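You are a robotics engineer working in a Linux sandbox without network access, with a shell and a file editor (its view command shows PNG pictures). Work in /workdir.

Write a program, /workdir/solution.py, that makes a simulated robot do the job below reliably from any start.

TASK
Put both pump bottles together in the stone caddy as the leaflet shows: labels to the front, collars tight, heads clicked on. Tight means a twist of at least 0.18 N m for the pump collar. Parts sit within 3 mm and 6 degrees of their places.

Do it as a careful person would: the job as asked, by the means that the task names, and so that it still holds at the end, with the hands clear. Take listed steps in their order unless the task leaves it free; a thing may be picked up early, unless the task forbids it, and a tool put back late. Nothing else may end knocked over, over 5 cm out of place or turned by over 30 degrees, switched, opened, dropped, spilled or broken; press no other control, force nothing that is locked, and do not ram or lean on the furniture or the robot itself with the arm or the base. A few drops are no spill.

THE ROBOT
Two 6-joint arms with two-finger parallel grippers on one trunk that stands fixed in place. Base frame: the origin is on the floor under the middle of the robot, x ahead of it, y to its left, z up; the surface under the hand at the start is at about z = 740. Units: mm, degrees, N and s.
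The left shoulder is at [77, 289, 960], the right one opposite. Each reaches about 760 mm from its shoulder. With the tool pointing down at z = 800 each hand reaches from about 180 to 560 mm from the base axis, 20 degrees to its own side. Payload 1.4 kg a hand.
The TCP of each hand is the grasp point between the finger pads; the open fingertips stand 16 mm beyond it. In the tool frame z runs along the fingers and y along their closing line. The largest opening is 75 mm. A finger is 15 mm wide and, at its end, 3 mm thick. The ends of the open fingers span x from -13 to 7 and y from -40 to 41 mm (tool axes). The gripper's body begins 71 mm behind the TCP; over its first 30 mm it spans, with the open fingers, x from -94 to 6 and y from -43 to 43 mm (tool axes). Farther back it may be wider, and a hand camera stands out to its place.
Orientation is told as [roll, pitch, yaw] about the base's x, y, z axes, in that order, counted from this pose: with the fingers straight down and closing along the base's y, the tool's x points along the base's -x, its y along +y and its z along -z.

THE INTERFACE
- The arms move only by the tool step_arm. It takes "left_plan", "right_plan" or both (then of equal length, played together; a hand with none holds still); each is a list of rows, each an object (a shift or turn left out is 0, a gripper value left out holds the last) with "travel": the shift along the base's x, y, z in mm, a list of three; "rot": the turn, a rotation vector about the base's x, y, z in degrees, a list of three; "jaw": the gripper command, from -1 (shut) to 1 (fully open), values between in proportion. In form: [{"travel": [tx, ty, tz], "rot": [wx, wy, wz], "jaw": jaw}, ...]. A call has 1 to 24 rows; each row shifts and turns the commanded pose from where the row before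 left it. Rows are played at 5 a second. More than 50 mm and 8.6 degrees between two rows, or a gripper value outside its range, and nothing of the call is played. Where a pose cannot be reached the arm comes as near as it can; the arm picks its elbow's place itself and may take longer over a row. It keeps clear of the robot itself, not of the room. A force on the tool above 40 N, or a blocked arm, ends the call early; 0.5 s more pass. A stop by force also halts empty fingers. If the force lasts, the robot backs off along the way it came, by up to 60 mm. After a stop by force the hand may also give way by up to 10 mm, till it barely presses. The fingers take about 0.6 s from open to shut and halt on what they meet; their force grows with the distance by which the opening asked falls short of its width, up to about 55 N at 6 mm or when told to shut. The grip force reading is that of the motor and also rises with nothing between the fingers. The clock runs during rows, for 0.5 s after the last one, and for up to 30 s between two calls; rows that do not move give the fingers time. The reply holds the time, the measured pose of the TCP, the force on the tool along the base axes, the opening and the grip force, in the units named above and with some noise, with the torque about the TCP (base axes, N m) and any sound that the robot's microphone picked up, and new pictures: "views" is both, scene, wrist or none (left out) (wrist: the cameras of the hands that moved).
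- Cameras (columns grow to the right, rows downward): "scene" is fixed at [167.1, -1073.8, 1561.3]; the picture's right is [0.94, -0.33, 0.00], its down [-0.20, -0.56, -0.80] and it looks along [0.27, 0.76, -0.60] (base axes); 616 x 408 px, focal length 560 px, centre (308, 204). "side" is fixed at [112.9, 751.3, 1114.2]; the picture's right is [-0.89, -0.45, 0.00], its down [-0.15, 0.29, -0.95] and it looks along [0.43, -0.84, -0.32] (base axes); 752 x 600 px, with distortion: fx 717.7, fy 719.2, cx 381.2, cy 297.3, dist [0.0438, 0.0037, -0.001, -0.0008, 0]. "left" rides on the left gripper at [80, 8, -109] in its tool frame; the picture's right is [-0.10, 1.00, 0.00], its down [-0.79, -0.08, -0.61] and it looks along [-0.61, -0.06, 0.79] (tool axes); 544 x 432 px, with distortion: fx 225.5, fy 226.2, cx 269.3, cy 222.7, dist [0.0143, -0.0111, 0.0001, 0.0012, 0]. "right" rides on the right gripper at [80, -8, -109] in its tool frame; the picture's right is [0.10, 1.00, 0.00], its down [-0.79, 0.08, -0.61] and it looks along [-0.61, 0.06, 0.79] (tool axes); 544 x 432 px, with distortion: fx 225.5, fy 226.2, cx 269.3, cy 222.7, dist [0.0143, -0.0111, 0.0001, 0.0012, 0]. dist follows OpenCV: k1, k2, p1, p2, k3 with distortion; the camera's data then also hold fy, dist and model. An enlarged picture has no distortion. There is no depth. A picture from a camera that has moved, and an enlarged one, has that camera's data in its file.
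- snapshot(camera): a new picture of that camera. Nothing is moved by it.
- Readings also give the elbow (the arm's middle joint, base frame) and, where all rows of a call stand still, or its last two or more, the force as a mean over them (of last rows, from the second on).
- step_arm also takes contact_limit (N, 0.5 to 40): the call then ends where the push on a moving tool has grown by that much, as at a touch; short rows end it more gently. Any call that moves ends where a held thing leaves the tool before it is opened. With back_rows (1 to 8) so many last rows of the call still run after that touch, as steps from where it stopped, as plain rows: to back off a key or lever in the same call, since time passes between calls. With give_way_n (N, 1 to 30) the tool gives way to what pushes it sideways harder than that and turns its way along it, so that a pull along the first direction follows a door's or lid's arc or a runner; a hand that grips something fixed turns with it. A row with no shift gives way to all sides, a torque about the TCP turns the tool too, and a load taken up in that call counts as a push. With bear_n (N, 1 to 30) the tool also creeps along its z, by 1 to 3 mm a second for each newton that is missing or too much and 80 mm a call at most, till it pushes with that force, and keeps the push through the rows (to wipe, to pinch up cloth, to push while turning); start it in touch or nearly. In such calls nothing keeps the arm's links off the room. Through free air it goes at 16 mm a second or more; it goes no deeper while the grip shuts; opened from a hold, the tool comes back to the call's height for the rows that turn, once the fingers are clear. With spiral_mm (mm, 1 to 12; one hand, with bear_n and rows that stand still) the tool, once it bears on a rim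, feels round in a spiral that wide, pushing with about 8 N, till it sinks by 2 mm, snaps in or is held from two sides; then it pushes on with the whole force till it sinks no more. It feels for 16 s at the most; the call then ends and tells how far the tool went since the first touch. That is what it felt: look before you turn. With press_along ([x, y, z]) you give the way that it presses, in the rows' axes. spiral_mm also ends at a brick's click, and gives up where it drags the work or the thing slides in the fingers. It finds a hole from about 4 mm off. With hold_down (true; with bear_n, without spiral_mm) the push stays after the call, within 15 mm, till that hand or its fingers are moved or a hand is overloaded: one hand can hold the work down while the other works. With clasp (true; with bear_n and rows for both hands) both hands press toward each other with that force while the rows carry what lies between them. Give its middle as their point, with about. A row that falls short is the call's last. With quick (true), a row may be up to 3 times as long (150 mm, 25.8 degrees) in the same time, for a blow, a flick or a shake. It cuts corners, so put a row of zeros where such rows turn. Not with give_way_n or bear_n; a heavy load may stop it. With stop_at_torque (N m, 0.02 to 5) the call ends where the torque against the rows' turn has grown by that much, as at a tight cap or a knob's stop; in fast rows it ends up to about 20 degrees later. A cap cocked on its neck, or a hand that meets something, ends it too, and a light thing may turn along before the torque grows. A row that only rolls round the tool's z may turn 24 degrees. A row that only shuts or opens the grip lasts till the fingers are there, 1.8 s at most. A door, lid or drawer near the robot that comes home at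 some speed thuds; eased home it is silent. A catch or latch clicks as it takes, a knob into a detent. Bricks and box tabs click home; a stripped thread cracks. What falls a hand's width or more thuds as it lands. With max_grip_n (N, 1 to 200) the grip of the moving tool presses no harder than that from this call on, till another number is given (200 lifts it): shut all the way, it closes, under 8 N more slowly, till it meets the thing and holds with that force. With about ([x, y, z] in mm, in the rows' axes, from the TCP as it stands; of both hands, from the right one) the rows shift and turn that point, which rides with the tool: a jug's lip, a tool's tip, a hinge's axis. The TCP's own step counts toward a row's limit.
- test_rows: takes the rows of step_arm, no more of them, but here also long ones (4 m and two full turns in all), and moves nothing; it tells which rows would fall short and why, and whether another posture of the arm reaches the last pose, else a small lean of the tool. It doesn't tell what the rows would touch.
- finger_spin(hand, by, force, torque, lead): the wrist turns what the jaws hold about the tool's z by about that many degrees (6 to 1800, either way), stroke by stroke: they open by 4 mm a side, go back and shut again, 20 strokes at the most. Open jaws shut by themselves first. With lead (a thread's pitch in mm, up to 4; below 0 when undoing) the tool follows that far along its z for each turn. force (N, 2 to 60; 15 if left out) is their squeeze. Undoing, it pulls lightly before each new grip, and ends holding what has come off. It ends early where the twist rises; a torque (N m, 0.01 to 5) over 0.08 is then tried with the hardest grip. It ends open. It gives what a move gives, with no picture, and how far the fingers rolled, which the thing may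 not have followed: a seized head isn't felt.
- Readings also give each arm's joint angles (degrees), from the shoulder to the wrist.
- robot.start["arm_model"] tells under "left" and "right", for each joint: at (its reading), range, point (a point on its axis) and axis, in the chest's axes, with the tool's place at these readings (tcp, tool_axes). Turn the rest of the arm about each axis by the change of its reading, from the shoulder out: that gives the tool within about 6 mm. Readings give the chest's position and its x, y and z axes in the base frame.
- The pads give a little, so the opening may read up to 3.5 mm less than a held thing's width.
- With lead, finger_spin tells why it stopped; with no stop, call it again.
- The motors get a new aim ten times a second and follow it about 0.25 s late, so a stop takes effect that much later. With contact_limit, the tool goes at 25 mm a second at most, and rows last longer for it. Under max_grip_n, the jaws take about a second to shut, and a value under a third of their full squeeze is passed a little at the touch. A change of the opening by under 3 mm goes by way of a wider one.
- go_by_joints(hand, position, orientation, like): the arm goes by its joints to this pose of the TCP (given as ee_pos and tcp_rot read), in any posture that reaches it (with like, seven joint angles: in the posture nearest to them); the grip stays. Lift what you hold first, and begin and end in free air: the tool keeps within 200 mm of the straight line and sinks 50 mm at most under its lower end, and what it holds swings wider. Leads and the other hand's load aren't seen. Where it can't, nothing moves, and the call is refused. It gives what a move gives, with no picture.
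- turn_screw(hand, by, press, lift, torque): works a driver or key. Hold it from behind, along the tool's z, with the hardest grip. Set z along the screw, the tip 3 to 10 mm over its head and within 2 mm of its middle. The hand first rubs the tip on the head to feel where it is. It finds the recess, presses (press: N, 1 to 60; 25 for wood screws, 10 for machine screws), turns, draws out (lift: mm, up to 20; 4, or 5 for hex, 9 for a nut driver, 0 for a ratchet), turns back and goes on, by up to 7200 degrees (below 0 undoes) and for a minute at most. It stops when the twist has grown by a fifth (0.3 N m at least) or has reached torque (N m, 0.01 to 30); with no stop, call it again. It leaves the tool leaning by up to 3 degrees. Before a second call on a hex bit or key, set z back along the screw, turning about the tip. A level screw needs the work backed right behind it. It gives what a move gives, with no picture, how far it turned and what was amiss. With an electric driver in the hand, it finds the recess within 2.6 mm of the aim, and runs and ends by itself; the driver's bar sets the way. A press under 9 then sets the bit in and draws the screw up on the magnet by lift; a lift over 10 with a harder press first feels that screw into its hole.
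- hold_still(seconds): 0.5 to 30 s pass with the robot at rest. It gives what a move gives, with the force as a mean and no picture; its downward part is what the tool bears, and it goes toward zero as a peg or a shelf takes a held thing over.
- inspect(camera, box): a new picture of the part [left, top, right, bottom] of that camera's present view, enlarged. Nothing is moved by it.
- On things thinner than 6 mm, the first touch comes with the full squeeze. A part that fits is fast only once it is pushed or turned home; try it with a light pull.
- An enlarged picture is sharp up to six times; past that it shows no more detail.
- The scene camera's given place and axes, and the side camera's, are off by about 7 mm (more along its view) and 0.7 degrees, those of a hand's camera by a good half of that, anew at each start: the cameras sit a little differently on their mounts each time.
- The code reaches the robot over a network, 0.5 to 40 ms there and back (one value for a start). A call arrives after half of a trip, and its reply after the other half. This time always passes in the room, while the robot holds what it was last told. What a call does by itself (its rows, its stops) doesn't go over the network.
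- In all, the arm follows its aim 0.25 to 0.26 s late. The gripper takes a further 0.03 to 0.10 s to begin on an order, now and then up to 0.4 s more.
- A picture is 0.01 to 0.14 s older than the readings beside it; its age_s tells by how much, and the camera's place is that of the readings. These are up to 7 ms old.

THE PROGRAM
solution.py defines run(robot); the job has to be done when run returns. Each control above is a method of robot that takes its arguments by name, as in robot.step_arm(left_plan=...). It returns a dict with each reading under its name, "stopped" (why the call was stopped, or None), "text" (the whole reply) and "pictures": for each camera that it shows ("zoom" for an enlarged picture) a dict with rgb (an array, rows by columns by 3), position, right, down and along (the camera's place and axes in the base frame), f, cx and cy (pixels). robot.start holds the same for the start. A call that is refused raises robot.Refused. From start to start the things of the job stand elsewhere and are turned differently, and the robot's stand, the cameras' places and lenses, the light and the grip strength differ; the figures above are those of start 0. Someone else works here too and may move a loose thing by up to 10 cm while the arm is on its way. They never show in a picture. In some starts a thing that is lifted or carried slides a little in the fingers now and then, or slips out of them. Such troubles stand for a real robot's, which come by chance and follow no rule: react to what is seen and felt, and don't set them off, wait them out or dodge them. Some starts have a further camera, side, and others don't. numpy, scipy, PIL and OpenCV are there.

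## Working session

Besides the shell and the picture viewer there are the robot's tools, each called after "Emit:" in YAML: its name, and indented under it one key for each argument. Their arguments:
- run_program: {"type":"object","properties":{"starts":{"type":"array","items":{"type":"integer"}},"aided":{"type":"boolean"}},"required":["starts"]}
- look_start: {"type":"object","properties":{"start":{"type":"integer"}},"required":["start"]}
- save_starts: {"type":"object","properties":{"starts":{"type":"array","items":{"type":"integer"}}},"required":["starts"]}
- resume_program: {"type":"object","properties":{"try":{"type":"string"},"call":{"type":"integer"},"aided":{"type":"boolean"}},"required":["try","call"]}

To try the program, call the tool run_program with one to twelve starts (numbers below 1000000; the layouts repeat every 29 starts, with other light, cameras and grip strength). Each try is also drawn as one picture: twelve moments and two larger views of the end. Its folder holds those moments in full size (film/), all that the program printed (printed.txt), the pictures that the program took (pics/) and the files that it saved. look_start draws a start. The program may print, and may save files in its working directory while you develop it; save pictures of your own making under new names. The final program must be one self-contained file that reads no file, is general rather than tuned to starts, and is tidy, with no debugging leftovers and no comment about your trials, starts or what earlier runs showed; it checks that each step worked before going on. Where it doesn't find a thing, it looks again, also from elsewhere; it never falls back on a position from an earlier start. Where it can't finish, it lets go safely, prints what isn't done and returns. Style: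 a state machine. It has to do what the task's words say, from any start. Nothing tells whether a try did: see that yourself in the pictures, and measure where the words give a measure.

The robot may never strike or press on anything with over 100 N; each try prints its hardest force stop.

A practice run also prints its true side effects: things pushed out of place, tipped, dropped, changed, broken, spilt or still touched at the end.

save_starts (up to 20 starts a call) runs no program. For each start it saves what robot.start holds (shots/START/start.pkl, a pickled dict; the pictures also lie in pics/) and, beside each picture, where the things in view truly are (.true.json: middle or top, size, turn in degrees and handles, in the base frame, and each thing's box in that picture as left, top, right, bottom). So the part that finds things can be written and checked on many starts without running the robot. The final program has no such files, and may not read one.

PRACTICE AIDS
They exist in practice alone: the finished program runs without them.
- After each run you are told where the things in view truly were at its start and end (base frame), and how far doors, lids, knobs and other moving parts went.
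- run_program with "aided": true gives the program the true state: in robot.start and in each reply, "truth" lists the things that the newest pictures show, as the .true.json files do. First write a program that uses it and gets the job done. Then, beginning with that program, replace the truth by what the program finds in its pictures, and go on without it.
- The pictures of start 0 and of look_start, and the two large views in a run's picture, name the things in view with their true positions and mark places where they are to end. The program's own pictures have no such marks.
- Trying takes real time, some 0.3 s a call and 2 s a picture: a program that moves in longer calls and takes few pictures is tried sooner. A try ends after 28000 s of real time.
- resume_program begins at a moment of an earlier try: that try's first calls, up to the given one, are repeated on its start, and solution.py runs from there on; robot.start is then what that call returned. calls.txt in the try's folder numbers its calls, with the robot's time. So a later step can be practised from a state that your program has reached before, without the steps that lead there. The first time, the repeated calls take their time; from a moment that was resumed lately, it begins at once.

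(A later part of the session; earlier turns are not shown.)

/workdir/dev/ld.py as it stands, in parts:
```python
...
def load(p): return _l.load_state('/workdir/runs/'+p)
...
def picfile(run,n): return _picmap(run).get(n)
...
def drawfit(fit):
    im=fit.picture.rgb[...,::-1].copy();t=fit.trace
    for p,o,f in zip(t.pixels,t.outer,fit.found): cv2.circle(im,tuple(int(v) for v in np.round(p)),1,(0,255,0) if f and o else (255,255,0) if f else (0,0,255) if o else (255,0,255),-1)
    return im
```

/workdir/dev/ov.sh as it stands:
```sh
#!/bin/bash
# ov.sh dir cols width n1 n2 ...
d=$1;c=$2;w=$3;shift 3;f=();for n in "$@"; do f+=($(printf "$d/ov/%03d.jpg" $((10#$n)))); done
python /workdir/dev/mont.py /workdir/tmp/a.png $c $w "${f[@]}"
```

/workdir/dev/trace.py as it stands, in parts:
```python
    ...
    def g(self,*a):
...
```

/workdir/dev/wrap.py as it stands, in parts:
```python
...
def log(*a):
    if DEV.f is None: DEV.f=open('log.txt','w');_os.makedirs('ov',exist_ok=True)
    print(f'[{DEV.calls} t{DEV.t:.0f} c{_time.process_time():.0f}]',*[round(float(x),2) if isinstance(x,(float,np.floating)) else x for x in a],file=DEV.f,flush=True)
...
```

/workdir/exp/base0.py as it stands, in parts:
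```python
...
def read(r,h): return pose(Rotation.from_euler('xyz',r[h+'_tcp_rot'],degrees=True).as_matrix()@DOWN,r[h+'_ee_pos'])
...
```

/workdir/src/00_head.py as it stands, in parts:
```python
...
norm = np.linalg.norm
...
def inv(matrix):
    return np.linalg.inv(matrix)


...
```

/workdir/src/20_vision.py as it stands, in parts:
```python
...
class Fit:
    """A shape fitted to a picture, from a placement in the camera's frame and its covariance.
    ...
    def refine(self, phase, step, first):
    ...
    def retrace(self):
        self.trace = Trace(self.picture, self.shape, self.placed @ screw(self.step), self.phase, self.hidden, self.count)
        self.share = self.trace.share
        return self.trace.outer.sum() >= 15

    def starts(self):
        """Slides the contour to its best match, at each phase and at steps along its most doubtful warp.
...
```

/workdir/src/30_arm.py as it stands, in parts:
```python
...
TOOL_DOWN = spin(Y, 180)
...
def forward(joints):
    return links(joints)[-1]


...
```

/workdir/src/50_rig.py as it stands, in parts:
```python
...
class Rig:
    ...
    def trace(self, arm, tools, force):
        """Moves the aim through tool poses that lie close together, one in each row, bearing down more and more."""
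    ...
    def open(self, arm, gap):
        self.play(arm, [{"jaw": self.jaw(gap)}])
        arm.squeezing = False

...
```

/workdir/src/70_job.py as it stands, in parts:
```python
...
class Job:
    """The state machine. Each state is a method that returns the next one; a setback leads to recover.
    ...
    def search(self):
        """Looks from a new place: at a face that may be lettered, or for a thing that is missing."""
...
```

```bash
cd /workdir; dev/ov.sh runs/032_start1002 3 520 16 17 20 18 19 33; sed -n 1,262p src/20_vision.py
```

```text
# ---------------------------------------------------------------------------- pictures

PIXEL_CENTRE = 0.5
BLACK_LEVEL = 12.0
CONTOUR_POINTS = 260


def camera_pose(data):
    return pose(Rotation.from_matrix(np.c_[data["right"], data["down"], data["along"]]).as_matrix(), data["position"])


def morph(image, operation, size):
    kernel = cv2.getStructuringElement(cv2.MORPH_ELLIPSE, (max(int(size) | 1, 3),) * 2)
    if image.dtype == bool:
        return cv2.morphologyEx(image.astype(np.uint8), operation, kernel) > 0
    return cv2.morphologyEx(image, operation, kernel)


class Picture:
    """An undistorted picture, with the camera that took it."""

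    def __init__(self, camera, data):
        self.camera, self.rgb = camera, np.ascontiguousarray(data["rgb"], np.uint8)
        self.f, self.centre = data["f"], np.array([data["cx"], data["cy"]]) - PIXEL_CENTRE
        self.size = np.array(self.rgb.shape[1::-1])
        if data.get("dist") is not None:
            given = np.array([[self.f, 0, self.centre[0]], [0, data["fy"], self.centre[1]], [0, 0, 1]])
            ideal = given.copy()
            ideal[1, 1] = self.f
            maps = cv2.initUndistortRectifyMap(given, np.asarray(data["dist"], float), None, ideal,
                                               self.rgb.shape[1::-1], cv2.CV_32FC1)
            self.rgb = cv2.remap(self.rgb, *maps, cv2.INTER_CUBIC, borderMode=cv2.BORDER_REPLICATE)
        self.smooth = cv2.GaussianBlur(self.rgb.astype(np.float32), (0, 0), 0.7)

    def pixels(self, local):
        return self.f * local[..., :2] / np.maximum(local[..., 2:], 1) + self.centre

    def project(self, points):
        return self.pixels(apply(inv(self.camera.pose), points))

    def on_level(self, pixels, z):
        """Where the rays through these pixels meet the level plane at height z."""
        eye = self.camera.pose
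        flat = (np.asarray(pixels, float) - self.centre) / self.f
        rays = unit(np.concatenate([flat, np.ones_like(flat[..., :1])], -1)) @ eye[:3, :3].T
        return eye[:3, 3] + rays * (z - eye[2, 3]) / np.minimum(rays[..., 2:], -0.02)

    def holds(self, pixels, border=3):
        return ((pixels > border) & (pixels < self.size - 1 - border)).all(-1)

    def sample(self, pixels):
        pixels = pixels.astype(np.float32)
        return cv2.remap(self.smooth, pixels[..., 0], pixels[..., 1], cv2.INTER_LINEAR,
                         borderMode=cv2.BORDER_REPLICATE)

    def showing(self, image):
        other = copy.copy(self)
        other.smooth = image
        return other

    def reduced(self, factor):
        other = self.showing(cv2.resize(self.smooth, None, fx=factor, fy=factor, interpolation=cv2.INTER_AREA))
        other.f, other.centre = self.f * factor, (self.centre + PIXEL_CENTRE) * factor - PIXEL_CENTRE
        other.size = np.array(other.smooth.shape[1::-1])
        return other

    def adopt(self, other, mask):
        """A mask of another picture from the same place, as it lies in this one."""
        scale = self.f / other.f
        return cv2.warpAffine(mask.astype(np.uint8), np.c_[scale * np.eye(2), self.centre - scale * other.centre],
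                              self.smooth.shape[1::-1]) > 0

    def scale_at(self, point):
        """Pixels per mm."""
        return self.f / max(apply(inv(self.camera.pose), point)[2], 40)

    def silhouette(self, shape, placed, grow=0.0):
        mask = np.zeros(self.smooth.shape[:2], np.uint8)
        seen = inv(self.camera.pose) @ placed
        for solid in shape.solids:
            local = apply(seen, solid.points)
            if local[:, 2].min() > 5:
                corners = cv2.convexHull((16 * self.pixels(local)).astype(np.int32))
                cv2.fillConvexPoly(mask, corners, 1, shift=4)
                if grow:
                    cv2.polylines(mask, [corners], True, 1, math.ceil(2 * grow * self.f / local[:, 2].mean()), shift=4)
        return mask > 0

    def tones(self, bare):
        """Masks of the colours that stand out from the bare table, and the lightness against it."""
        logs = np.log(self.smooth + BLACK_LEVEL)
        logs -= np.median(logs[bare], axis=0)
        red, blue, light = logs[..., 0] - logs[..., 1], logs[..., 2] - logs[..., 1], logs.mean(2)
        tones = {"warm": (red > 0.11) & (red - blue > 0.2), "green": (red + blue < -0.25) & (red < -0.1),
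                 "blue": blue - red > 0.42}
        tones["grey"] = ((blue - red > 0.055) | (light < -0.9)) & ~np.any(list(tones.values()), axis=0)
        return tones, light

    def coils(self, scale):
        """The same view, near one where wires lie side by side and else near zero; scale is in pixels per mm."""
        shrink = min(1.0, 3.5 / scale)
        grey = cv2.resize(self.smooth.mean(2), None, fx=shrink, fy=shrink, interpolation=cv2.INTER_AREA)
        bright, dark = (morph(grey, way, 2 + 2 * scale * shrink) for way in (cv2.MORPH_CLOSE, cv2.MORPH_OPEN))
        wires = np.clip((bright - dark) / (bright + 3 * BLACK_LEVEL) / 0.15 - 0.4, 0, 1)
        return self.showing(cv2.resize(morph(wires, cv2.MORPH_CLOSE, 5.5 * scale * shrink), self.rgb.shape[1::-1]))


class Trace:
    """The contour of a shape, placed in a camera's frame, as it should appear in a picture."""

    def __init__(self, picture, shape, placed, phase, hidden, count):
        turn = spin(Z, phase)
        points, tangents, outer = shape.contour(inv(placed @ turn)[:3, 3], count)
        points, tangents = apply(turn, points), apply(turn, tangents)
        local = apply(placed, points)
        pixels = picture.pixels(local)
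        seen = picture.holds(pixels) & (local[:, 2] > 20)
        seen[seen] = ~hidden(local[seen], outer[seen, None])
        self.share = seen[outer].sum() / max(outer.sum(), 1)
        self.picture, self.shape = picture, shape
        self.pixels, self.outer, self.radii = pixels[seen], outer[seen], norm(points[seen, :2], axis=1)
        planes = np.cross(tangents[seen] @ placed[:3, :3].T, local[seen])
        planes /= np.maximum(norm(planes[:, :2], axis=1, keepdims=True), 1e-9)
        self.normals = planes[:, :2]
        pull = planes * picture.f / local[seen, 2:] @ placed[:3, :3]
        self.slopes = np.c_[pull, np.cross(points[seen], pull) * DEG]

    def contrast(self, inside, outside):
        """How much the change of colour across the contour looks like this shape's edge."""
        change = 2 * (inside - outside) / (inside + outside + 2 * BLACK_LEVEL)
        size = np.sqrt((change * change) @ np.full(3, 1 / 3, np.float32))
        return np.where(self.outer[:, None], np.clip(change @ self.shape.tint, self.shape.either * size, 2 * size), size)

    def measure(self, reach):
        """The offset along each normal to the most likely edge, and that edge's contrast."""
        steps = np.arange(-math.ceil(reach) - 2, math.ceil(reach) + 3)
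        line = self.pixels[:, None] + steps[:, None] * self.normals[:, None]
        along = self.normals[:, None, ::-1] * [1.3, -1.3]
        colours = sum(self.picture.sample(line + side * along) for side in (-1.5, -0.5, 0.5, 1.5)) / 4
        slope = norm(colours[:, :-2] - colours[:, 2:], axis=2)
        before, here, after = slope[:, :-2], slope[:, 1:-1], slope[:, 2:]
        peak = 0.5 * (before - after) / np.minimum(before - 2 * here + after, -1e-6)
        offsets = steps[2:-2] + np.clip(peak, -0.5, 0.5)
        strength = self.contrast(colours[:, :-4], colours[:, 4:]) * ((here >= before) & (here >= after))
        best = np.argmax(strength / (strength + 0.3) * np.exp(-0.7 * (offsets / reach) ** 2), axis=1)
        index = np.arange(len(best))
        return offsets[index, best], strength[index, best]

    def sweep(self, blurred, shifts, stride):
        """How well the contour matches the blurred picture at each of these shifts."""
        across, along = (self.contrast(*(blurred.sample((self.pixels + side * stride * way)[:, None] + shifts) for side in (-1, 1)))
                         for way in (0.8 * self.normals, self.normals[:, ::-1] * [1.6, -1.6]))
        return np.average(across / (across + along + 0.2), 0, np.where(self.outer, 1, 0.3))


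class Fit:
    """A shape fitted to a picture, from a placement in the camera's frame and its covariance.

    step is the change to that placement and information what the picture tells about it. share is
    the part of the outline that is in view, and match the part of that on which an edge was found.
    """

    def __init__(self, picture, shape, placed, spread, hidden):
        self.picture, self.shape, self.placed, self.spread, self.hidden = picture, shape, placed, spread, hidden
        self.scale = picture.f / max(apply(placed, shape.middle)[2], 40)
        self.noise = math.hypot(0.4, shape.rough * self.scale)
        self.step, self.information, self.match, self.share, self.surprise = np.zeros(6), None, 0.0, 0.0, 0.0
        self.count, self.phase = CONTOUR_POINTS, 0.0
        self.retrace()
        self.count = int(CONTOUR_POINTS * np.clip(0.7 * CONTOUR_POINTS / (len(self.trace.outer) + 1), 1, 4))

    def best(self):
        """The best fit that is reached from the most promising starts; a middling one serves as a start itself."""
        best = self
        for start in self.starts()[:self.shape.tries] if self.retrace() else ():
            best = max(best, copy.copy(self).refine(*start), key=Fit.merit)
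            if best.match > 0.88:
                return best
        if best.match < 0.4:
            return best
        return max(best, copy.copy(best).refine(best.phase, best.step, 2 * self.shape.detail * self.scale), key=Fit.merit)

    def spun(self):
        """The fits that are reached from this one after all turns about the shape's axis."""
        loose = copy.copy(self)
        loose.spread = self.spread + variances((0, 0, 0, 0, 0, 5))
        return [copy.copy(loose).refine(phase, self.step, 3 * self.scale) for phase in range(0, 360, 10)]

    def spout(self):
        """The points of a head's spout that were found less those that were not, as a part of its outline."""
        jutting = self.trace.outer & (self.trace.radii > 19)
        return self.match and (2 * self.found[jutting].sum() - jutting.sum()) / self.trace.outer.sum()

    def merit(self):
        return self.match - 0.005 * self.surprise

    def refine(self, phase, step, first):
        self.phase, self.step = phase, step
        last = max(2.0, 2.5 * self.noise)
        first = max(first, 1.5 * last)
        for reach in [first, first, *np.geomspace(first, last, 2 + int(2.2 * math.log(first / last)))]:
            if not self.retrace():
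                self.match = 0.0
                break
            self.improve(reach)
        return self

    def retrace(self):
        self.trace = Trace(self.picture, self.shape, self.placed @ screw(self.step), self.phase, self.hidden, self.count)
        self.share = self.trace.share
        return self.trace.outer.sum() >= 15

    def starts(self):
        """Slides the contour to its best match, at each phase and at steps along its most doubtful warp.

        Returns for each the phase, the step and how far the points may still be off, the best first.
        """
        middles = self.picture.pixels(np.array([apply(self.placed @ screw(step), self.shape.middle)
                                                for step in 0.1 * np.eye(7, 6)]))
        drift = 10 * (middles[:6] - middles[6]).T
        across = drift @ self.spread @ drift.T
        gain = self.spread @ drift.T @ inv(across)
        warps = (np.eye(6) - gain @ drift) @ np.linalg.cholesky(self.spread)
        _, strays, ways = np.linalg.svd(self.trace.slopes @ warps / math.sqrt(len(self.trace.outer)), full_matrices=False)
        reach, detail = 3.5 * math.sqrt(np.linalg.eigvalsh(across)[1]), self.shape.detail * self.scale
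        stride = max(1.5, min(max(norm(strays), 3 * self.noise), detail), reach / 28)
        steps = np.arange(-math.ceil(reach / stride), math.ceil(reach / stride) + 1) * stride
        shifts = np.stack(np.meshgrid(steps, steps), -1).reshape(-1, 2)
        odds = (shifts @ inv(across) * shifts).sum(1)
        blurred = self.picture.showing(cv2.GaussianBlur(self.picture.smooth, (0, 0), 0.35 * stride))
        extent = min(int(4 * strays[0] / stride), 3)
        options = []
        for phase, warp in itertools.product(self.shape.phases, np.arange(-extent, extent + 1) * 3 / (extent + 0.7)):
            self.phase, self.step = phase, warp * warps @ ways[0]
            near = odds + warp ** 2 < 13
            if self.retrace():
                values = self.trace.sweep(blurred, shifts[near], stride) * (1 - 0.006 * (odds[near] + warp ** 2))
                options.append((values.max(), phase, self.step + gain @ shifts[near][values.argmax()]))
        off = min(max(2 * stride, 2.5 * norm(strays[1:]), 0.6 * detail), 3 * detail, 40)
        return [(phase, step, off) for _, phase, step in sorted(options, key=lambda option: -option[0])]

    def improve(self, reach):
        """A robust Gauss-Newton step; the seventh unknown is how much the outline seems swollen."""
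        trace = self.trace
        offsets, strength = trace.measure(reach)
        slopes = np.c_[trace.slopes, trace.outer]
        prior = np.zeros((7, 7))
        prior[:6, :6], prior[6, 6] = inv(self.spread), (0.5 * self.noise) ** -2
        trust = strength / (strength + 0.08) * np.where(trace.outer, 1, 0.4)
        trust *= self.shape.worth / math.sqrt(CONTOUR_POINTS * self.count) / max(self.noise, 0.25 * reach) ** 2
        change = np.zeros(7)
        for width in (0.9, 0.6, 0.5):
            weights = trust / (1 + ((offsets - slopes @ change) / (width * reach)) ** 2) ** 2
            normal = slopes.T @ (slopes * weights[:, None])
            change = np.linalg.solve(normal + prior, slopes.T @ (weights * offsets) - prior[:, :6] @ self.step)
        self.step = self.step + change[:6]
        self.information = normal[:6, :6] - np.outer(normal[6, :6], normal[6, :6]) / (normal[6, 6] + prior[6, 6])
        self.found = (abs(offsets - slopes @ change) < 2 * self.noise) & (strength > 0.05)
        self.match = self.found[trace.outer].mean()
        self.surprise = self.step @ prior[:6, :6] @ self.step
```

View /workdir/tmp/a.png

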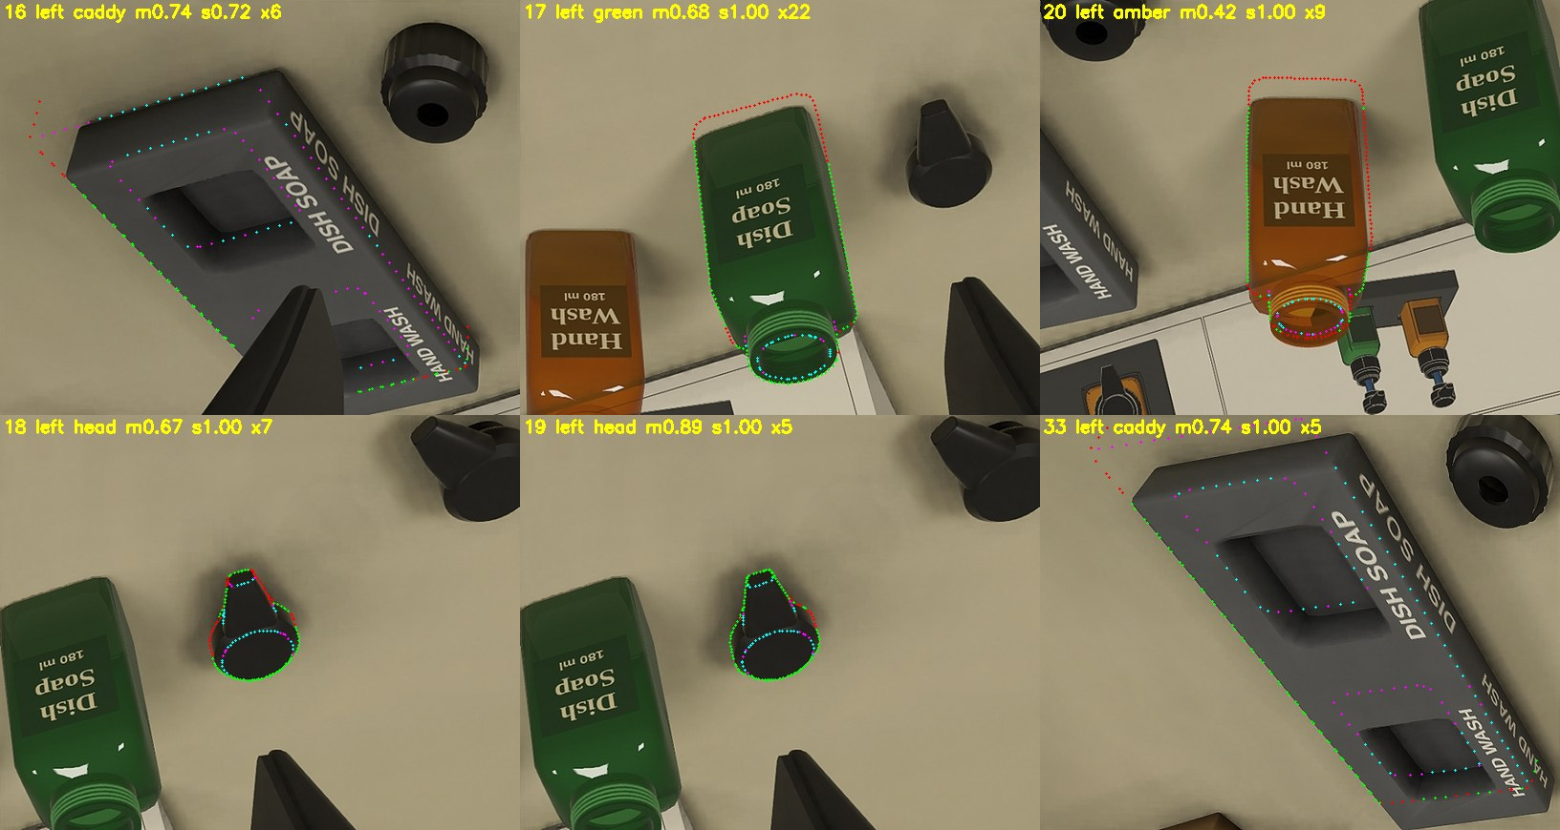

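```bash
cd /workdir; head -c 1500 runs/032_start1002/calls.txt; echo; ls runs/032_start1002 runs/032_start1002/pics | head -30; cat runs/032_start1002/pics/$(ls runs/032_start1002/pics | grep json | sed -n 12p) | head -c 900; echo; cat dev/fake.py dev/ld.py dev/lib.py; sed -n 1,94p src/10_shapes.py
```

```text
1 2.0 s step_arm
2 3.7 s step_arm
3 3.7 s snapshot
4 3.7 s snapshot
5 8.9 s inspect
6 9.4 s inspect
7 9.6 s inspect
8 9.9 s inspect
9 10.3 s inspect
10 10.8 s inspect
11 11.2 s inspect
12 11.7 s inspect
13 12.0 s inspect
14 12.1 s inspect
15 12.5 s inspect
16 13.1 s inspect
17 13.5 s inspect
18 13.7 s inspect
19 13.9 s inspect
20 14.2 s inspect
21 14.5 s inspect
22 15.5 s inspect
23 17.5 s step_arm
24 17.5 s snapshot
25 17.6 s inspect
26 18.1 s inspect
27 18.2 s inspect
28 19.2 s inspect
29 19.3 s inspect
30 19.4 s inspect
31 19.4 s inspect
32 19.5 s inspect
33 19.5 s inspect
34 19.7 s inspect
35 20.0 s inspect
36 20.1 s inspect
37 20.2 s inspect
38 20.9 s inspect
39 21.2 s inspect
40 21.4 s inspect
41 21.8 s inspect
42 22.2 s inspect
43 22.4 s inspect
44 23.4 s inspect
45 27.5 s step_arm
46 27.5 s snapshot
47 27.6 s inspect
48 27.7 s inspect
49 27.8 s inspect
50 27.9 s inspect
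51 27.9 s inspect
52 28.3 s inspect
53 28.4 s inspect
54 28.6 s inspect
55 29.5 s inspect
56 30.0 s inspect
57 31.1 s inspect
58 35.7 s step_arm
59 37.4 s step_arm
60 37.4 s snapshot
61 37.5 s inspect
62 37.9 s inspect
63 38.0 s inspect
64 38.1 s inspect
65 38.1 s inspect
66 38.2 s inspect
67 38.4 s inspect
68 38.6 s inspect
69 38.7 s inspect
70 38.8 s inspect
71 39.0 s inspect
72 43.2 s step_arm
73 43.2 s snapshot
74 43.3 s inspect
75 43.5 s inspect
76 43.6 s inspect
77 43.7 s inspect
78 43.7 s inspect
79 43.8 s inspect
80 44.2 s inspect
81 50.5 s step_arm
82 50.5 s snapshot
83 50.6 s inspect
84 50.9 
runs/032_start1002:
calls.txt
film
film.png
log.txt
ov
pics
printed.txt
solution.py
st

runs/032_start1002/pics:
000_left.json
000_left.png
000_right.json
000_right.png
000_scene.json
000_scene.png
000_side.json
000_side.png
003_scene.json
003_scene.png
004_side.json
004_side.png
005_zoom.json
005_zoom.png
007_zoom.json
007_zoom.png
008_zoom.json
008_zoom.png
{"position": [169.9, -908.8, 1226.2], "right": [0.9268, -0.3756, 0.0], "down": [-0.1584, -0.3909, -0.9067], "along": [0.3405, 0.8403, -0.4218], "f": 3007.4, "cx": 465.4, "cy": 178.8, "age_s": 0.038}
"""Offline robot that serves the mosaics of runs/021_*"""
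import pickle,cv2,numpy as np
STARTS=[30,31,33,35,36,37,40,41,42,44,45,47]
KIND={'stone caddy':'caddy','hand wash bottle':'amber','dish soap bottle':'green','pump barrel':'barrel','pump spring':'spring','pump piston':'piston','pump collar':'collar','pump head':'head','pump stand':'stand','leaflet':'leaflet'}
class Fake:
    def __init__(s,n):
        s.dir=f'/workdir/runs/021_start{n}/';d=pickle.load(open(s.dir+'views.pkl','rb'));s.start,s.views,s.truth=d['start'],d['views'],d['truth'];s.n=0
    def go(s,tag):
        s.name,s.wide,s.reply=s.views[tag];s.M=None;s.tag=tag;s.reply['stopped']=None
    def step_arm(s,**k): return s.reply
    def snapshot(s,camera): s.n+=1;return {'pictures':{camera:s.wide}}
    def inspect(s,camera,box):
        s.n+=1
        if s.M is None: s.M=cv2.imread(s.dir+s.tag+'.jpg')[...,::-1]
        w=s.wide;H,W=w['rgb'].shape[:2];l,t,r,b=box;k=W/(r-l)
        im=cv2.resize(s.M[6*t:6*b,6*l:6*r],None,fx=k/6,fy=k/6,interpolation=cv2.INTER_AREA)
        return {'pictures':{'zoom':dict(w,rgb=im,f=w['f']*k,cx=(w['cx']-l)*k,cy=(w['cy']-t)*k,dist=None)}}
from dev.lib import *
import dev.lib as _l, pickle as _pickle
_l._pickle=_pickle
class Spy: pass
_l.Spy=Spy
exec(open('/workdir/dev/state.py').read(),_l.__dict__)
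def load(p): return _l.load_state('/workdir/runs/'+p)
import glob as _glob
@functools.lru_cache
def _picmap(run):
    ns=[int(l.split()[0]) for l in open(f'/workdir/runs/{run}/calls.txt') if 'inspect' in l or 'snapshot' in l]
    fs=sorted((f for f in _glob.glob(f'/workdir/runs/{run}/pics/*.png') if '/000_' not in f),key=lambda f:int(f.split('/')[-1].split('_')[0]))
    return {n:f[:-4] for n,f in zip(ns,fs)}
def picfile(run,n): return _picmap(run).get(n)
def picof(job,run,n,cam=None):
    import json
    f=picfile(run,n);d=json.load(open(f+'.json'));d['rgb']=cv2.imread(f+'.png')[...,::-1]
    if cam is None:
        cams=job.scene.fixed_cameras;cam=min(cams,key=lambda c:norm(c.pose[:3,3]-d['position']))
        if norm(cam.pose[:3,3]-d['position'])>80:
            import re
            nm=[m.group(1) for l in open(f'/workdir/runs/{run}/log.txt') for m in [re.match(r'\[(?:%d|%d|%d) .* fit \d+ (left|right) '%(n,n+1,n+2),l)] if m][0]
            cam=[a.camera for a in job.scene.arms if a.name==nm][0]
    for a in job.scene.arms:
        if cam is a.camera: a.follow(camera_pose(d)@inv(a.mount))
    return Picture(cam,d)
def drawfit(fit):
    im=fit.picture.rgb[...,::-1].copy();t=fit.trace
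    for p,o,f in zip(t.pixels,t.outer,fit.found): cv2.circle(im,tuple(int(v) for v in np.round(p)),1,(0,255,0) if f and o else (255,255,0) if f else (0,0,255) if o else (255,0,255),-1)
    return im
import glob as _g
for _f in sorted(_g.glob('/workdir/src/*.py')): exec(compile(open(_f).read(),_f,'exec'))
np.set_printoptions(precision=2,suppress=True,linewidth=200)
def true_pose(k,t):
    T=shift(*t['centre'][:2],740)@spin(Z,t['yaw'])
    if k=='head': T=T@shift(y=10.5)
    if k=='barrel':
        T=spin(Z,t['yaw'])@spin(X,84);low=apply(T,SHAPES['barrel'].points)[:,2].min();m=apply(T,SHAPES['barrel'].middle)
        T=shift(t['centre'][0]-m[0],t['centre'][1]-m[1],TABLE-low)@T
    return T
# ---------------------------------------------------------------------------- shapes


class Solid:
    """A convex piece of a thing."""

    def __init__(self, points):
        self.points = np.asarray(points, float)
        hull = ConvexHull(self.points)
        self.planes = hull.equations[np.unique(hull.equations.round(4), axis=0, return_index=True)[1]]
        self.middle = self.points.mean(0)
        self.radius = norm(self.points - self.middle, axis=1).max()
        face, corner = np.nonzero(hull.neighbors > np.arange(hull.nsimplex)[:, None])
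        sides = hull.equations[np.c_[face, hull.neighbors[face, corner]]]
        ends = np.c_[hull.simplices[face, (corner + 1) % 3], hull.simplices[face, (corner + 2) % 3]]
        bent = (sides[:, 0, :3] * sides[:, 1, :3]).sum(1) < 0.99999
        self.edges, self.sides = self.points[ends[bent]], sides[bent]

    def hides(self, eye, points, grow):
        """Which points lie in or behind this piece, seen from the eye."""
        rays = points - eye
        result = np.zeros(len(points), bool)
        reach = np.clip(rays @ (self.middle - eye) / (rays * rays).sum(1), 0, 1)
        near = norm(eye + reach[:, None] * rays - self.middle, axis=1) < self.radius + abs(grow)
        if near.any():
            height = self.planes[:, :3] @ eye + self.planes[:, 3] - grow
            slope = rays[near] @ self.planes[:, :3].T + 1e-12
            crossing = -height / slope
            enter = np.where(slope < 0, crossing, 0).max(1)
            leave = np.where(slope > 0, crossing, 1).min(1)
            result[near] = np.maximum(enter, 0) < np.minimum(leave, 1)
        return result

    def outline(self, eye):
        """The edges of the silhouette, each running so that edge x ray points outwards."""
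        edges = self.edges[(self.sides @ np.r_[eye, 1] > 0).sum(1) == 1]
        a, b = edges[:, 0], edges[:, 1]
        inward = (np.cross(b - a, a - eye) * (a - self.middle)).sum(1) < 0
        edges[inward] = edges[inward, ::-1]
        return edges


class Shape:
    """Convex pieces, lines on their faces, and the change of colour that sets the whole off.

    rough is how far the true outline may stray from this one, either how much an edge counts whose
    colours change the other way, and shade the height up to which the outline is lost in its shadow.
    """

    detail = 2.5  # the longest step by which it may be sought
    tries = 3  # from how many starts it is fitted
    worth = 30  # the number of independent points on its contour
    sure = 0.6  # the part of its outline that has to be found
    phases = (0.0,)

    def __init__(self, pieces, tint, marks=(), rough=0.15, either=0.2, shade=-1.0):
        self.solids = [Solid(piece) for piece in pieces]
        self.tint, self.rough, self.either, self.shade = np.array(tint, np.float32), rough, either, shade
        self.marks = [np.stack([loop, np.roll(loop, 1, 0)], 1) for loop in marks]
        self.points = np.vstack(pieces)
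        self.middle = (self.points.min(0) + self.points.max(0)) / 2
        self.radius = norm(self.points - self.middle, axis=1).max()

    def hides(self, eye, points, grow=-0.05):
        return np.any([solid.hides(eye, points, grow) for solid in self.solids], axis=0)

    def contour(self, eye, count):
        """Points spread evenly over the edges that the eye sees, their tangents, and which are outermost."""
        edges = np.vstack([solid.outline(eye) for solid in self.solids] + self.marks)
        a, b = edges[:, 0], edges[:, 1]
        length = norm(unit(a - eye) - unit(b - eye), axis=1) + 1e-12
        at = (np.arange(count) + 0.5) / count * length.sum()
        edge = np.searchsorted(length.cumsum(), at)
        points = b[edge] + (a - b)[edge] * ((length.cumsum()[edge] - at) / length[edge])[:, None]
        tangents = unit(b - a)[edge]
        beyond = points + 0.8 * unit(np.cross(tangents, points - eye))
        outer = ~self.hides(eye, eye + 3 * (beyond - eye))
        seen = ~self.hides(eye, points) & (outer | bool(self.marks)) & (points[:, 2] > self.shade)
        return points[seen], tangents[seen], outer[seen]


class Coil(Shape):
    """The spring. Its contour is both edges of its wire, which may begin at any phase around the axis."""

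    detail, tries, worth, sure, phases = 0.55, 16, 100, 0.74, np.arange(0, 360, 45.0)
    RADIUS, WIRE, TURNS, LENGTH = 7.6, 0.75, 6, 26.0

    def __init__(self):
        super().__init__([lathe((8.3, 0), (8.3, self.LENGTH))], (0, 0, 0), rough=0.1, either=1.0)

    def contour(self, eye, count):
        turns = np.linspace(-1, self.TURNS + 1, count)
        wire = np.c_[self.RADIUS * np.cos(2 * math.pi * turns), self.RADIUS * np.sin(2 * math.pi * turns),
                     np.interp(turns, (0, self.TURNS), (self.WIRE, self.LENGTH - self.WIRE))]
```

Emit:
save_starts:
  starts: [1002]

```text
shots/1002: start.pkl, pics/000_scene.true.json, pics/000_right.true.json, pics/000_left.true.json, pics/000_side.true.json
```

```bash
cd /workdir; export OMP_NUM_THREADS=1 OPENBLAS_NUM_THREADS=1; cat > tmp/r1.py <<'EOF'
from dev.ld import *
import dev.lib as L, pickle, json
run='032_start1002'
start=pickle.load(open('shots/1002/start.pkl','rb'))
class R:
    class Refused(Exception): pass
    n=0
    def __init__(s): s.start=start
    def step_arm(s,**k):
        s.n+=1;r=dict(start,stopped=None,text='')
        for a in job.scene.arms:
            T=a.shoulder@forward(a.aim)@inv(TOOL_DOWN);r[a.name+'_ee_pos']=T[:3,3];r[a.name+'_tcp_rot']=Rotation.from_matrix(T[:3,:3]).as_euler('xyz',degrees=True)
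        return r
    def pic(s):
        s.n+=1;f=picfile(run,s.n);d=json.load(open(f+'.json'));d['rgb']=cv2.imread(f+'.png')[...,::-1];return d
    def snapshot(s,camera): return {'pictures':{camera:s.pic()}}
    def inspect(s,camera,box):
        if s.n>=25: raise SystemExit
        return {'pictures':{'zoom':s.pic()}}
r=R();job=Job(r)
_b=Fit.best;ims=[]
def b(self):
    f=_b(self)
    if r.n==25:
        self.step=np.zeros(6);self.retrace();self.found=np.zeros(len(self.trace.outer),bool);ims.append(drawfit(self))
        ims.append(drawfit(f));print(f.match,f.share,f.step,np.sqrt(np.diag(self.spread)))
        for st in self.starts(): g=copy.copy(self).refine(*st);print('  ',st[1],st[2],'->',g.step,g.match,g.surprise)
    return f
Fit.best=b
try: job.run()
except SystemExit: pass
cv2.imwrite('tmp/a.png',np.vstack([np.hstack(ims[i:i+2]) for i in range(0,len(ims),2)]))
EOF
python -m tmp.r1
```

```text
0.7464788732394366 0.7171717171717171 [ 31.87 -24.02  28.88   2.63   0.3   -1.19] [32.46 23.31 30.97  4.55  4.55  5.  ]
   [-1.43  0.6   1.94 -0.   -0.    0.  ] 16.660627493822396 -> [14.52 -9.52 13.3   0.39  2.7   0.85] 0.7297297297297297 0.9302271388913071
   [ 20.39 -11.7   16.04   0.24   2.55  -0.67] 16.660627493822396 -> [ 31.87 -24.02  28.88   2.63   0.3   -1.19] 0.7464788732394366 2.869640074307088
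   [ 31.56 -29.72  36.32   0.48   5.1   -1.34] 16.660627493822396 -> [ 8.53 -7.89 11.75  0.63  5.42  3.09] 0.5733333333333334 2.575120255588332
   [-21.82  12.3  -14.1   -0.25  -2.55   0.67] 16.660627493822396 -> [ 5.56 -3.06  6.03  0.86 -4.46 -5.34] 0.765625 2.673314452315405
   [ 53.39 -42.02  50.42   0.73   7.65  -2.01] 16.660627493822396 -> [ 46.81 -39.14  46.46  -1.5    6.5    4.12] 0.7352941176470589 8.196330238286157
   [-38.12  24.83 -33.62  -0.48  -5.1    1.34] 16.660627493822396 -> [ 6.36 -3.64  6.7   0.67 -4.5  -5.39] 0.765625 2.659924368294361
   [-51.77  38.79 -54.68  -0.72  -7.64   2.01] 16.660627493822396 -> [ 3.45 -1.34  4.12  1.22 -4.32 -5.16] 0.78125 2.6263281240347562
0.7297297297297297 0.7184466019417476 [ 9.82 -4.81 10.69  0.49  1.02 -0.82] [6.17 4.48 6.27 1.64 1.3  2.09]
   [ 1.06  1.7   3.31  0.33 -0.06  0.3 ] 10.640817045695574 -> [ 9.82 -4.81 10.69  0.49  1.02 -0.82] 0.7297297297297297 5.51015818421012
   [ 1.26  1.13  3.75 -0.63  0.84 -1.18] 10.640817045695574 -> [ 6.18 -1.73  7.52 -0.45  1.01 -1.  ] 0.7027027027027027 5.413631918007196
   [-0.7   0.76  2.1   1.47 -1.11  2.17] 10.640817045695574 -> [10.29 -5.35 11.19  0.62  0.97 -0.85] 0.7162162162162162 5.552413272737281
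   [ 3.52  1.88  2.43 -2.28  2.1  -3.73] 10.640817045695574 -> [ 6.45 -1.88  7.69 -0.43  1.05 -0.97] 0.7027027027027027 5.469693796420142
   [-2.46 -0.18  0.88  2.61 -2.16  4.03] 10.640817045695574 -> [10.06 -5.25 11.03  0.7   0.98 -0.84] 0.7432432432432432 5.540773092177549
   [ 1.65 -0.02  4.62 -2.56  2.64 -4.16] 10.640817045695574 -> [ 7.69 -2.63  8.55 -0.44  1.17 -0.84] 0.726027397260274 5.816572092798523
   [-1.09  1.91  1.23  3.4  -2.91  5.14] 10.640817045695574 -> [ 8.03 -3.29  7.7   0.81  0.45 -0.11] 0.35135135135135137 3.6007970129567504
```

View /workdir/tmp/a.png

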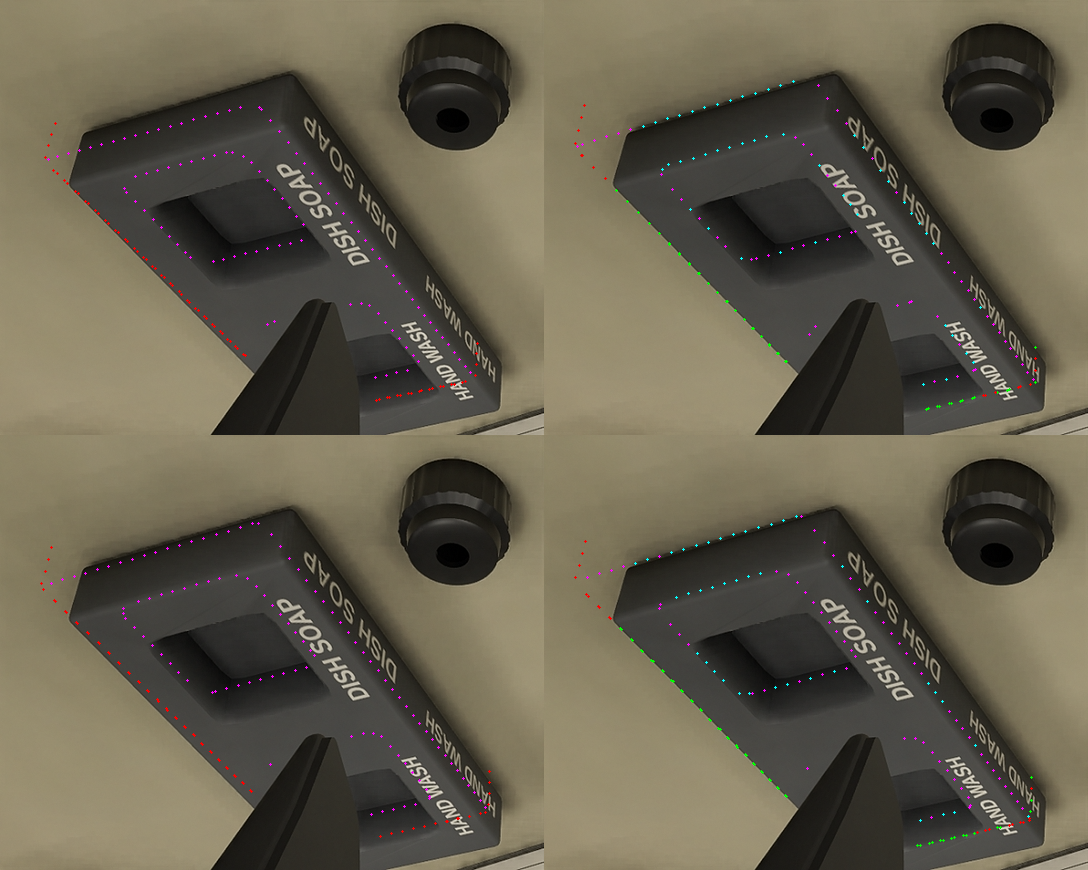

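```bash
cd /workdir; cat > tmp/ms.py <<'EOF'
import re,glob,sys,collections
import numpy as np
D=collections.defaultdict(list);low=[]
for d in sum((sorted(glob.glob(f'runs/{r}_start*/log.txt')) for r in sys.argv[1:]),[]):
    L=open(d).read().split('\n');st=''
    for i,l in enumerate(L[:-1]):
        if '==' in l: st=l.split()[-1]
        m=re.search(r'fit (\d+) (\w+) (\w+) m(\S+) s(\S+) x(\d+) step \[(.*?)\]',l)
        if m and ' at [' in L[i+1]:
            k=m.group(3);k='bottle' if k in('amber','green') else k
            D[k,'survey' if st in('begin','survey','search') else 'work','fix' if m.group(2)[0]=='s' else 'hand'].append(float(m.group(4)))
            s=np.array(m.group(7).split(),float)
            if k=='caddy' and float(m.group(4))<0.8: low.append((d.split('/')[1],m.group(1),st,m.group(2),m.group(4),m.group(5),m.group(6),round(np.linalg.norm(s[:3]))))
for k in sorted(D): print(*k,len(D[k]),np.histogram(D[k],[.5,.65,.7,.75,.8,.85,.9,.95,1.01])[0])
for x in low: print(*x)
EOF
python tmp/ms.py 030 031 032
```

```text
barrel survey fix 117 [ 0  1  2 11 13 39 36 15]
barrel survey hand 94 [ 2  1  8 11 17 27 20  8]
barrel work fix 543 [  0   1  14  31  46  86 131 234]
barrel work hand 941 [  5   3   8  36  63 131 296 399]
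bottle survey fix 124 [ 0  1  1  4  3 32 54 29]
bottle survey hand 127 [ 2  3  2  4 13 13 49 41]
bottle work fix 1474 [  2   9  22  80 237 459 452 213]
bottle work hand 1219 [  0   8  28  80 139 364 385 215]
caddy survey fix 66 [ 1  0  0  1  3  3  4 54]
caddy survey hand 65 [ 0  0  2  0  1  2 10 50]
caddy work fix 422 [  3   3   6   8  16  15  35 336]
caddy work hand 224 [  2   1   7   9   9  17  30 149]
collar survey fix 107 [ 0  0  0  1  0  0 15 91]
collar survey hand 107 [ 0  0  0  1  5 22 26 53]
collar work fix 324 [  1   2   2   9  14  54  61 181]
collar work hand 667 [  0   2   1   3  22  56 142 441]
head survey fix 90 [ 0  0  0  1  3  2 10 74]
head survey hand 136 [ 0  0  0  0 14 12 45 65]
head work fix 304 [  0   1   1   1   2  16  38 245]
head work hand 786 [  0   0   1   8  45 155  90 487]
piston survey fix 117 [ 0  0  0  0  1 12 40 64]
piston survey hand 101 [ 0  0  0  0  0  3 39 59]
piston work fix 377 [  1   0   0   3   8  31  90 244]
piston work hand 626 [  0   0   0   0   2  48 171 405]
spring survey fix 92 [ 0  0  3 25 30 26  7  1]
spring survey hand 81 [ 0  0  8 49 18  5  0  1]
spring work fix 106 [ 0  0  1 13 29 46 16  1]
spring work hand 424 [  0   0   0   7  26 135 160  96]
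stand survey fix 63 [ 0  0  0  0  1  0  2 60]
stand survey hand 53 [ 0  0  0  0  0  0  0 53]
stand work fix 26 [ 0  0  0  3 15  6  0  2]
stand work hand 177 [  7  11  14   7   3   2   6 127]
030_start36 84 insert scene 0.74 0.85 1 4
030_start36 89 confirm scene 0.78 0.92 0 3
030_start38 492 recover side 0.67 1.00 0 1
030_start38 493 recover side 0.67 0.91 0 1
030_start40 60 confirm side 0.77 0.24 1 2
030_start49 51 insert right 0.71 0.46 2 5
031_start42 96 confirm left 0.78 0.34 1 1
031_start47 56 recover side 0.70 1.00 0 1
031_start47 72 insert left 0.74 0.29 7 9
031_start47 74 insert left 0.75 0.24 0 0
031_start47 104 confirm left 0.67 0.23 0 1
031_start48 54 insert right 0.73 0.58 1 3
031_start48 63 confirm scene 0.69 0.47 0 2
031_start48 75 insert right 0.71 0.50 0 1
031_start48 77 insert right 0.71 0.54 0 1
031_start48 83 confirm right 0.77 0.50 0 0
032_start1001 3 begin scene 0.61 1.00 1 6
032_start1001 140 insert scene 0.71 0.75 0 2
032_start1001 237 peer scene 0.77 0.71 0 1
032_start1002 16 survey left 0.74 0.72 6 16
032_start1002 33 survey left 0.74 1.00 5 6
032_start1002 75 recover left 0.75 0.40 1 2
032_start1004 73 insert left 0.75 0.26 1 1
032_start1004 91 confirm left 0.63 0.24 0 0
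032_start1005 58 insert right 0.79 0.66 3 4
032_start1005 66 confirm right 0.64 0.34 1 2
032_start1005 79 insert right 0.75 0.53 1 1
032_start1005 81 insert right 0.73 0.56 0 0
032_start1005 87 confirm right 0.76 0.55 1 1
032_start1006 3 begin scene 0.78 1.00 2 13
032_start1006 54 insert right 0.70 0.44 3 6
032_start1006 58 insert scene 0.64 0.78 1 4
032_start1006 79 insert scene 0.73 0.59 0 0
032_start1006 85 insert scene 0.77 0.57 0 1
032_start1006 183 recover scene 0.77 0.58 1 2
032_start1006 315 recover scene 0.75 0.58 0 1
032_start1006 409 recover scene 0.70 0.40 0 1
032_start1007 47 recover left 0.75 0.86 1 2
032_start1007 56 peer scene 0.78 0.52 0 1
032_start1009 55 insert scene 0.64 0.32 0 1
032_start1009 60 confirm scene 0.74 0.26 0 1
032_start1009 76 insert scene 0.64 0.42 0 0
032_start1009 92 recover scene 0.76 0.37 0 1
```

```bash
cd /workdir; cat > dev/ovs.py <<'EOF'
import sys,cv2,numpy as np
cols,w=int(sys.argv[1]),int(sys.argv[2]);ims=[]
for a in sys.argv[3:]:
    r,n=a.split(':')
    for k in n.split(','):
        im=cv2.imread(f'/workdir/runs/{r}/ov/{int(k):03d}.jpg');im=cv2.resize(im,(w,int(w*0.78)));cv2.putText(im,r,(3,im.shape[0]-5),0,.5,(0,255,255),1);ims.append(im)
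while len(ims)%cols: ims.append(0*ims[0])
cv2.imwrite('/workdir/tmp/a.png',np.vstack([np.hstack(ims[i:i+cols]) for i in range(0,len(ims),cols)]))
EOF
python dev/ovs.py 4 400 030_start36:84 030_start49:51 031_start47:56,72,104 031_start48:54,75 032_start1001:3 032_start1005:58 032_start1006:3,54,58
```

```text
(no output)
```

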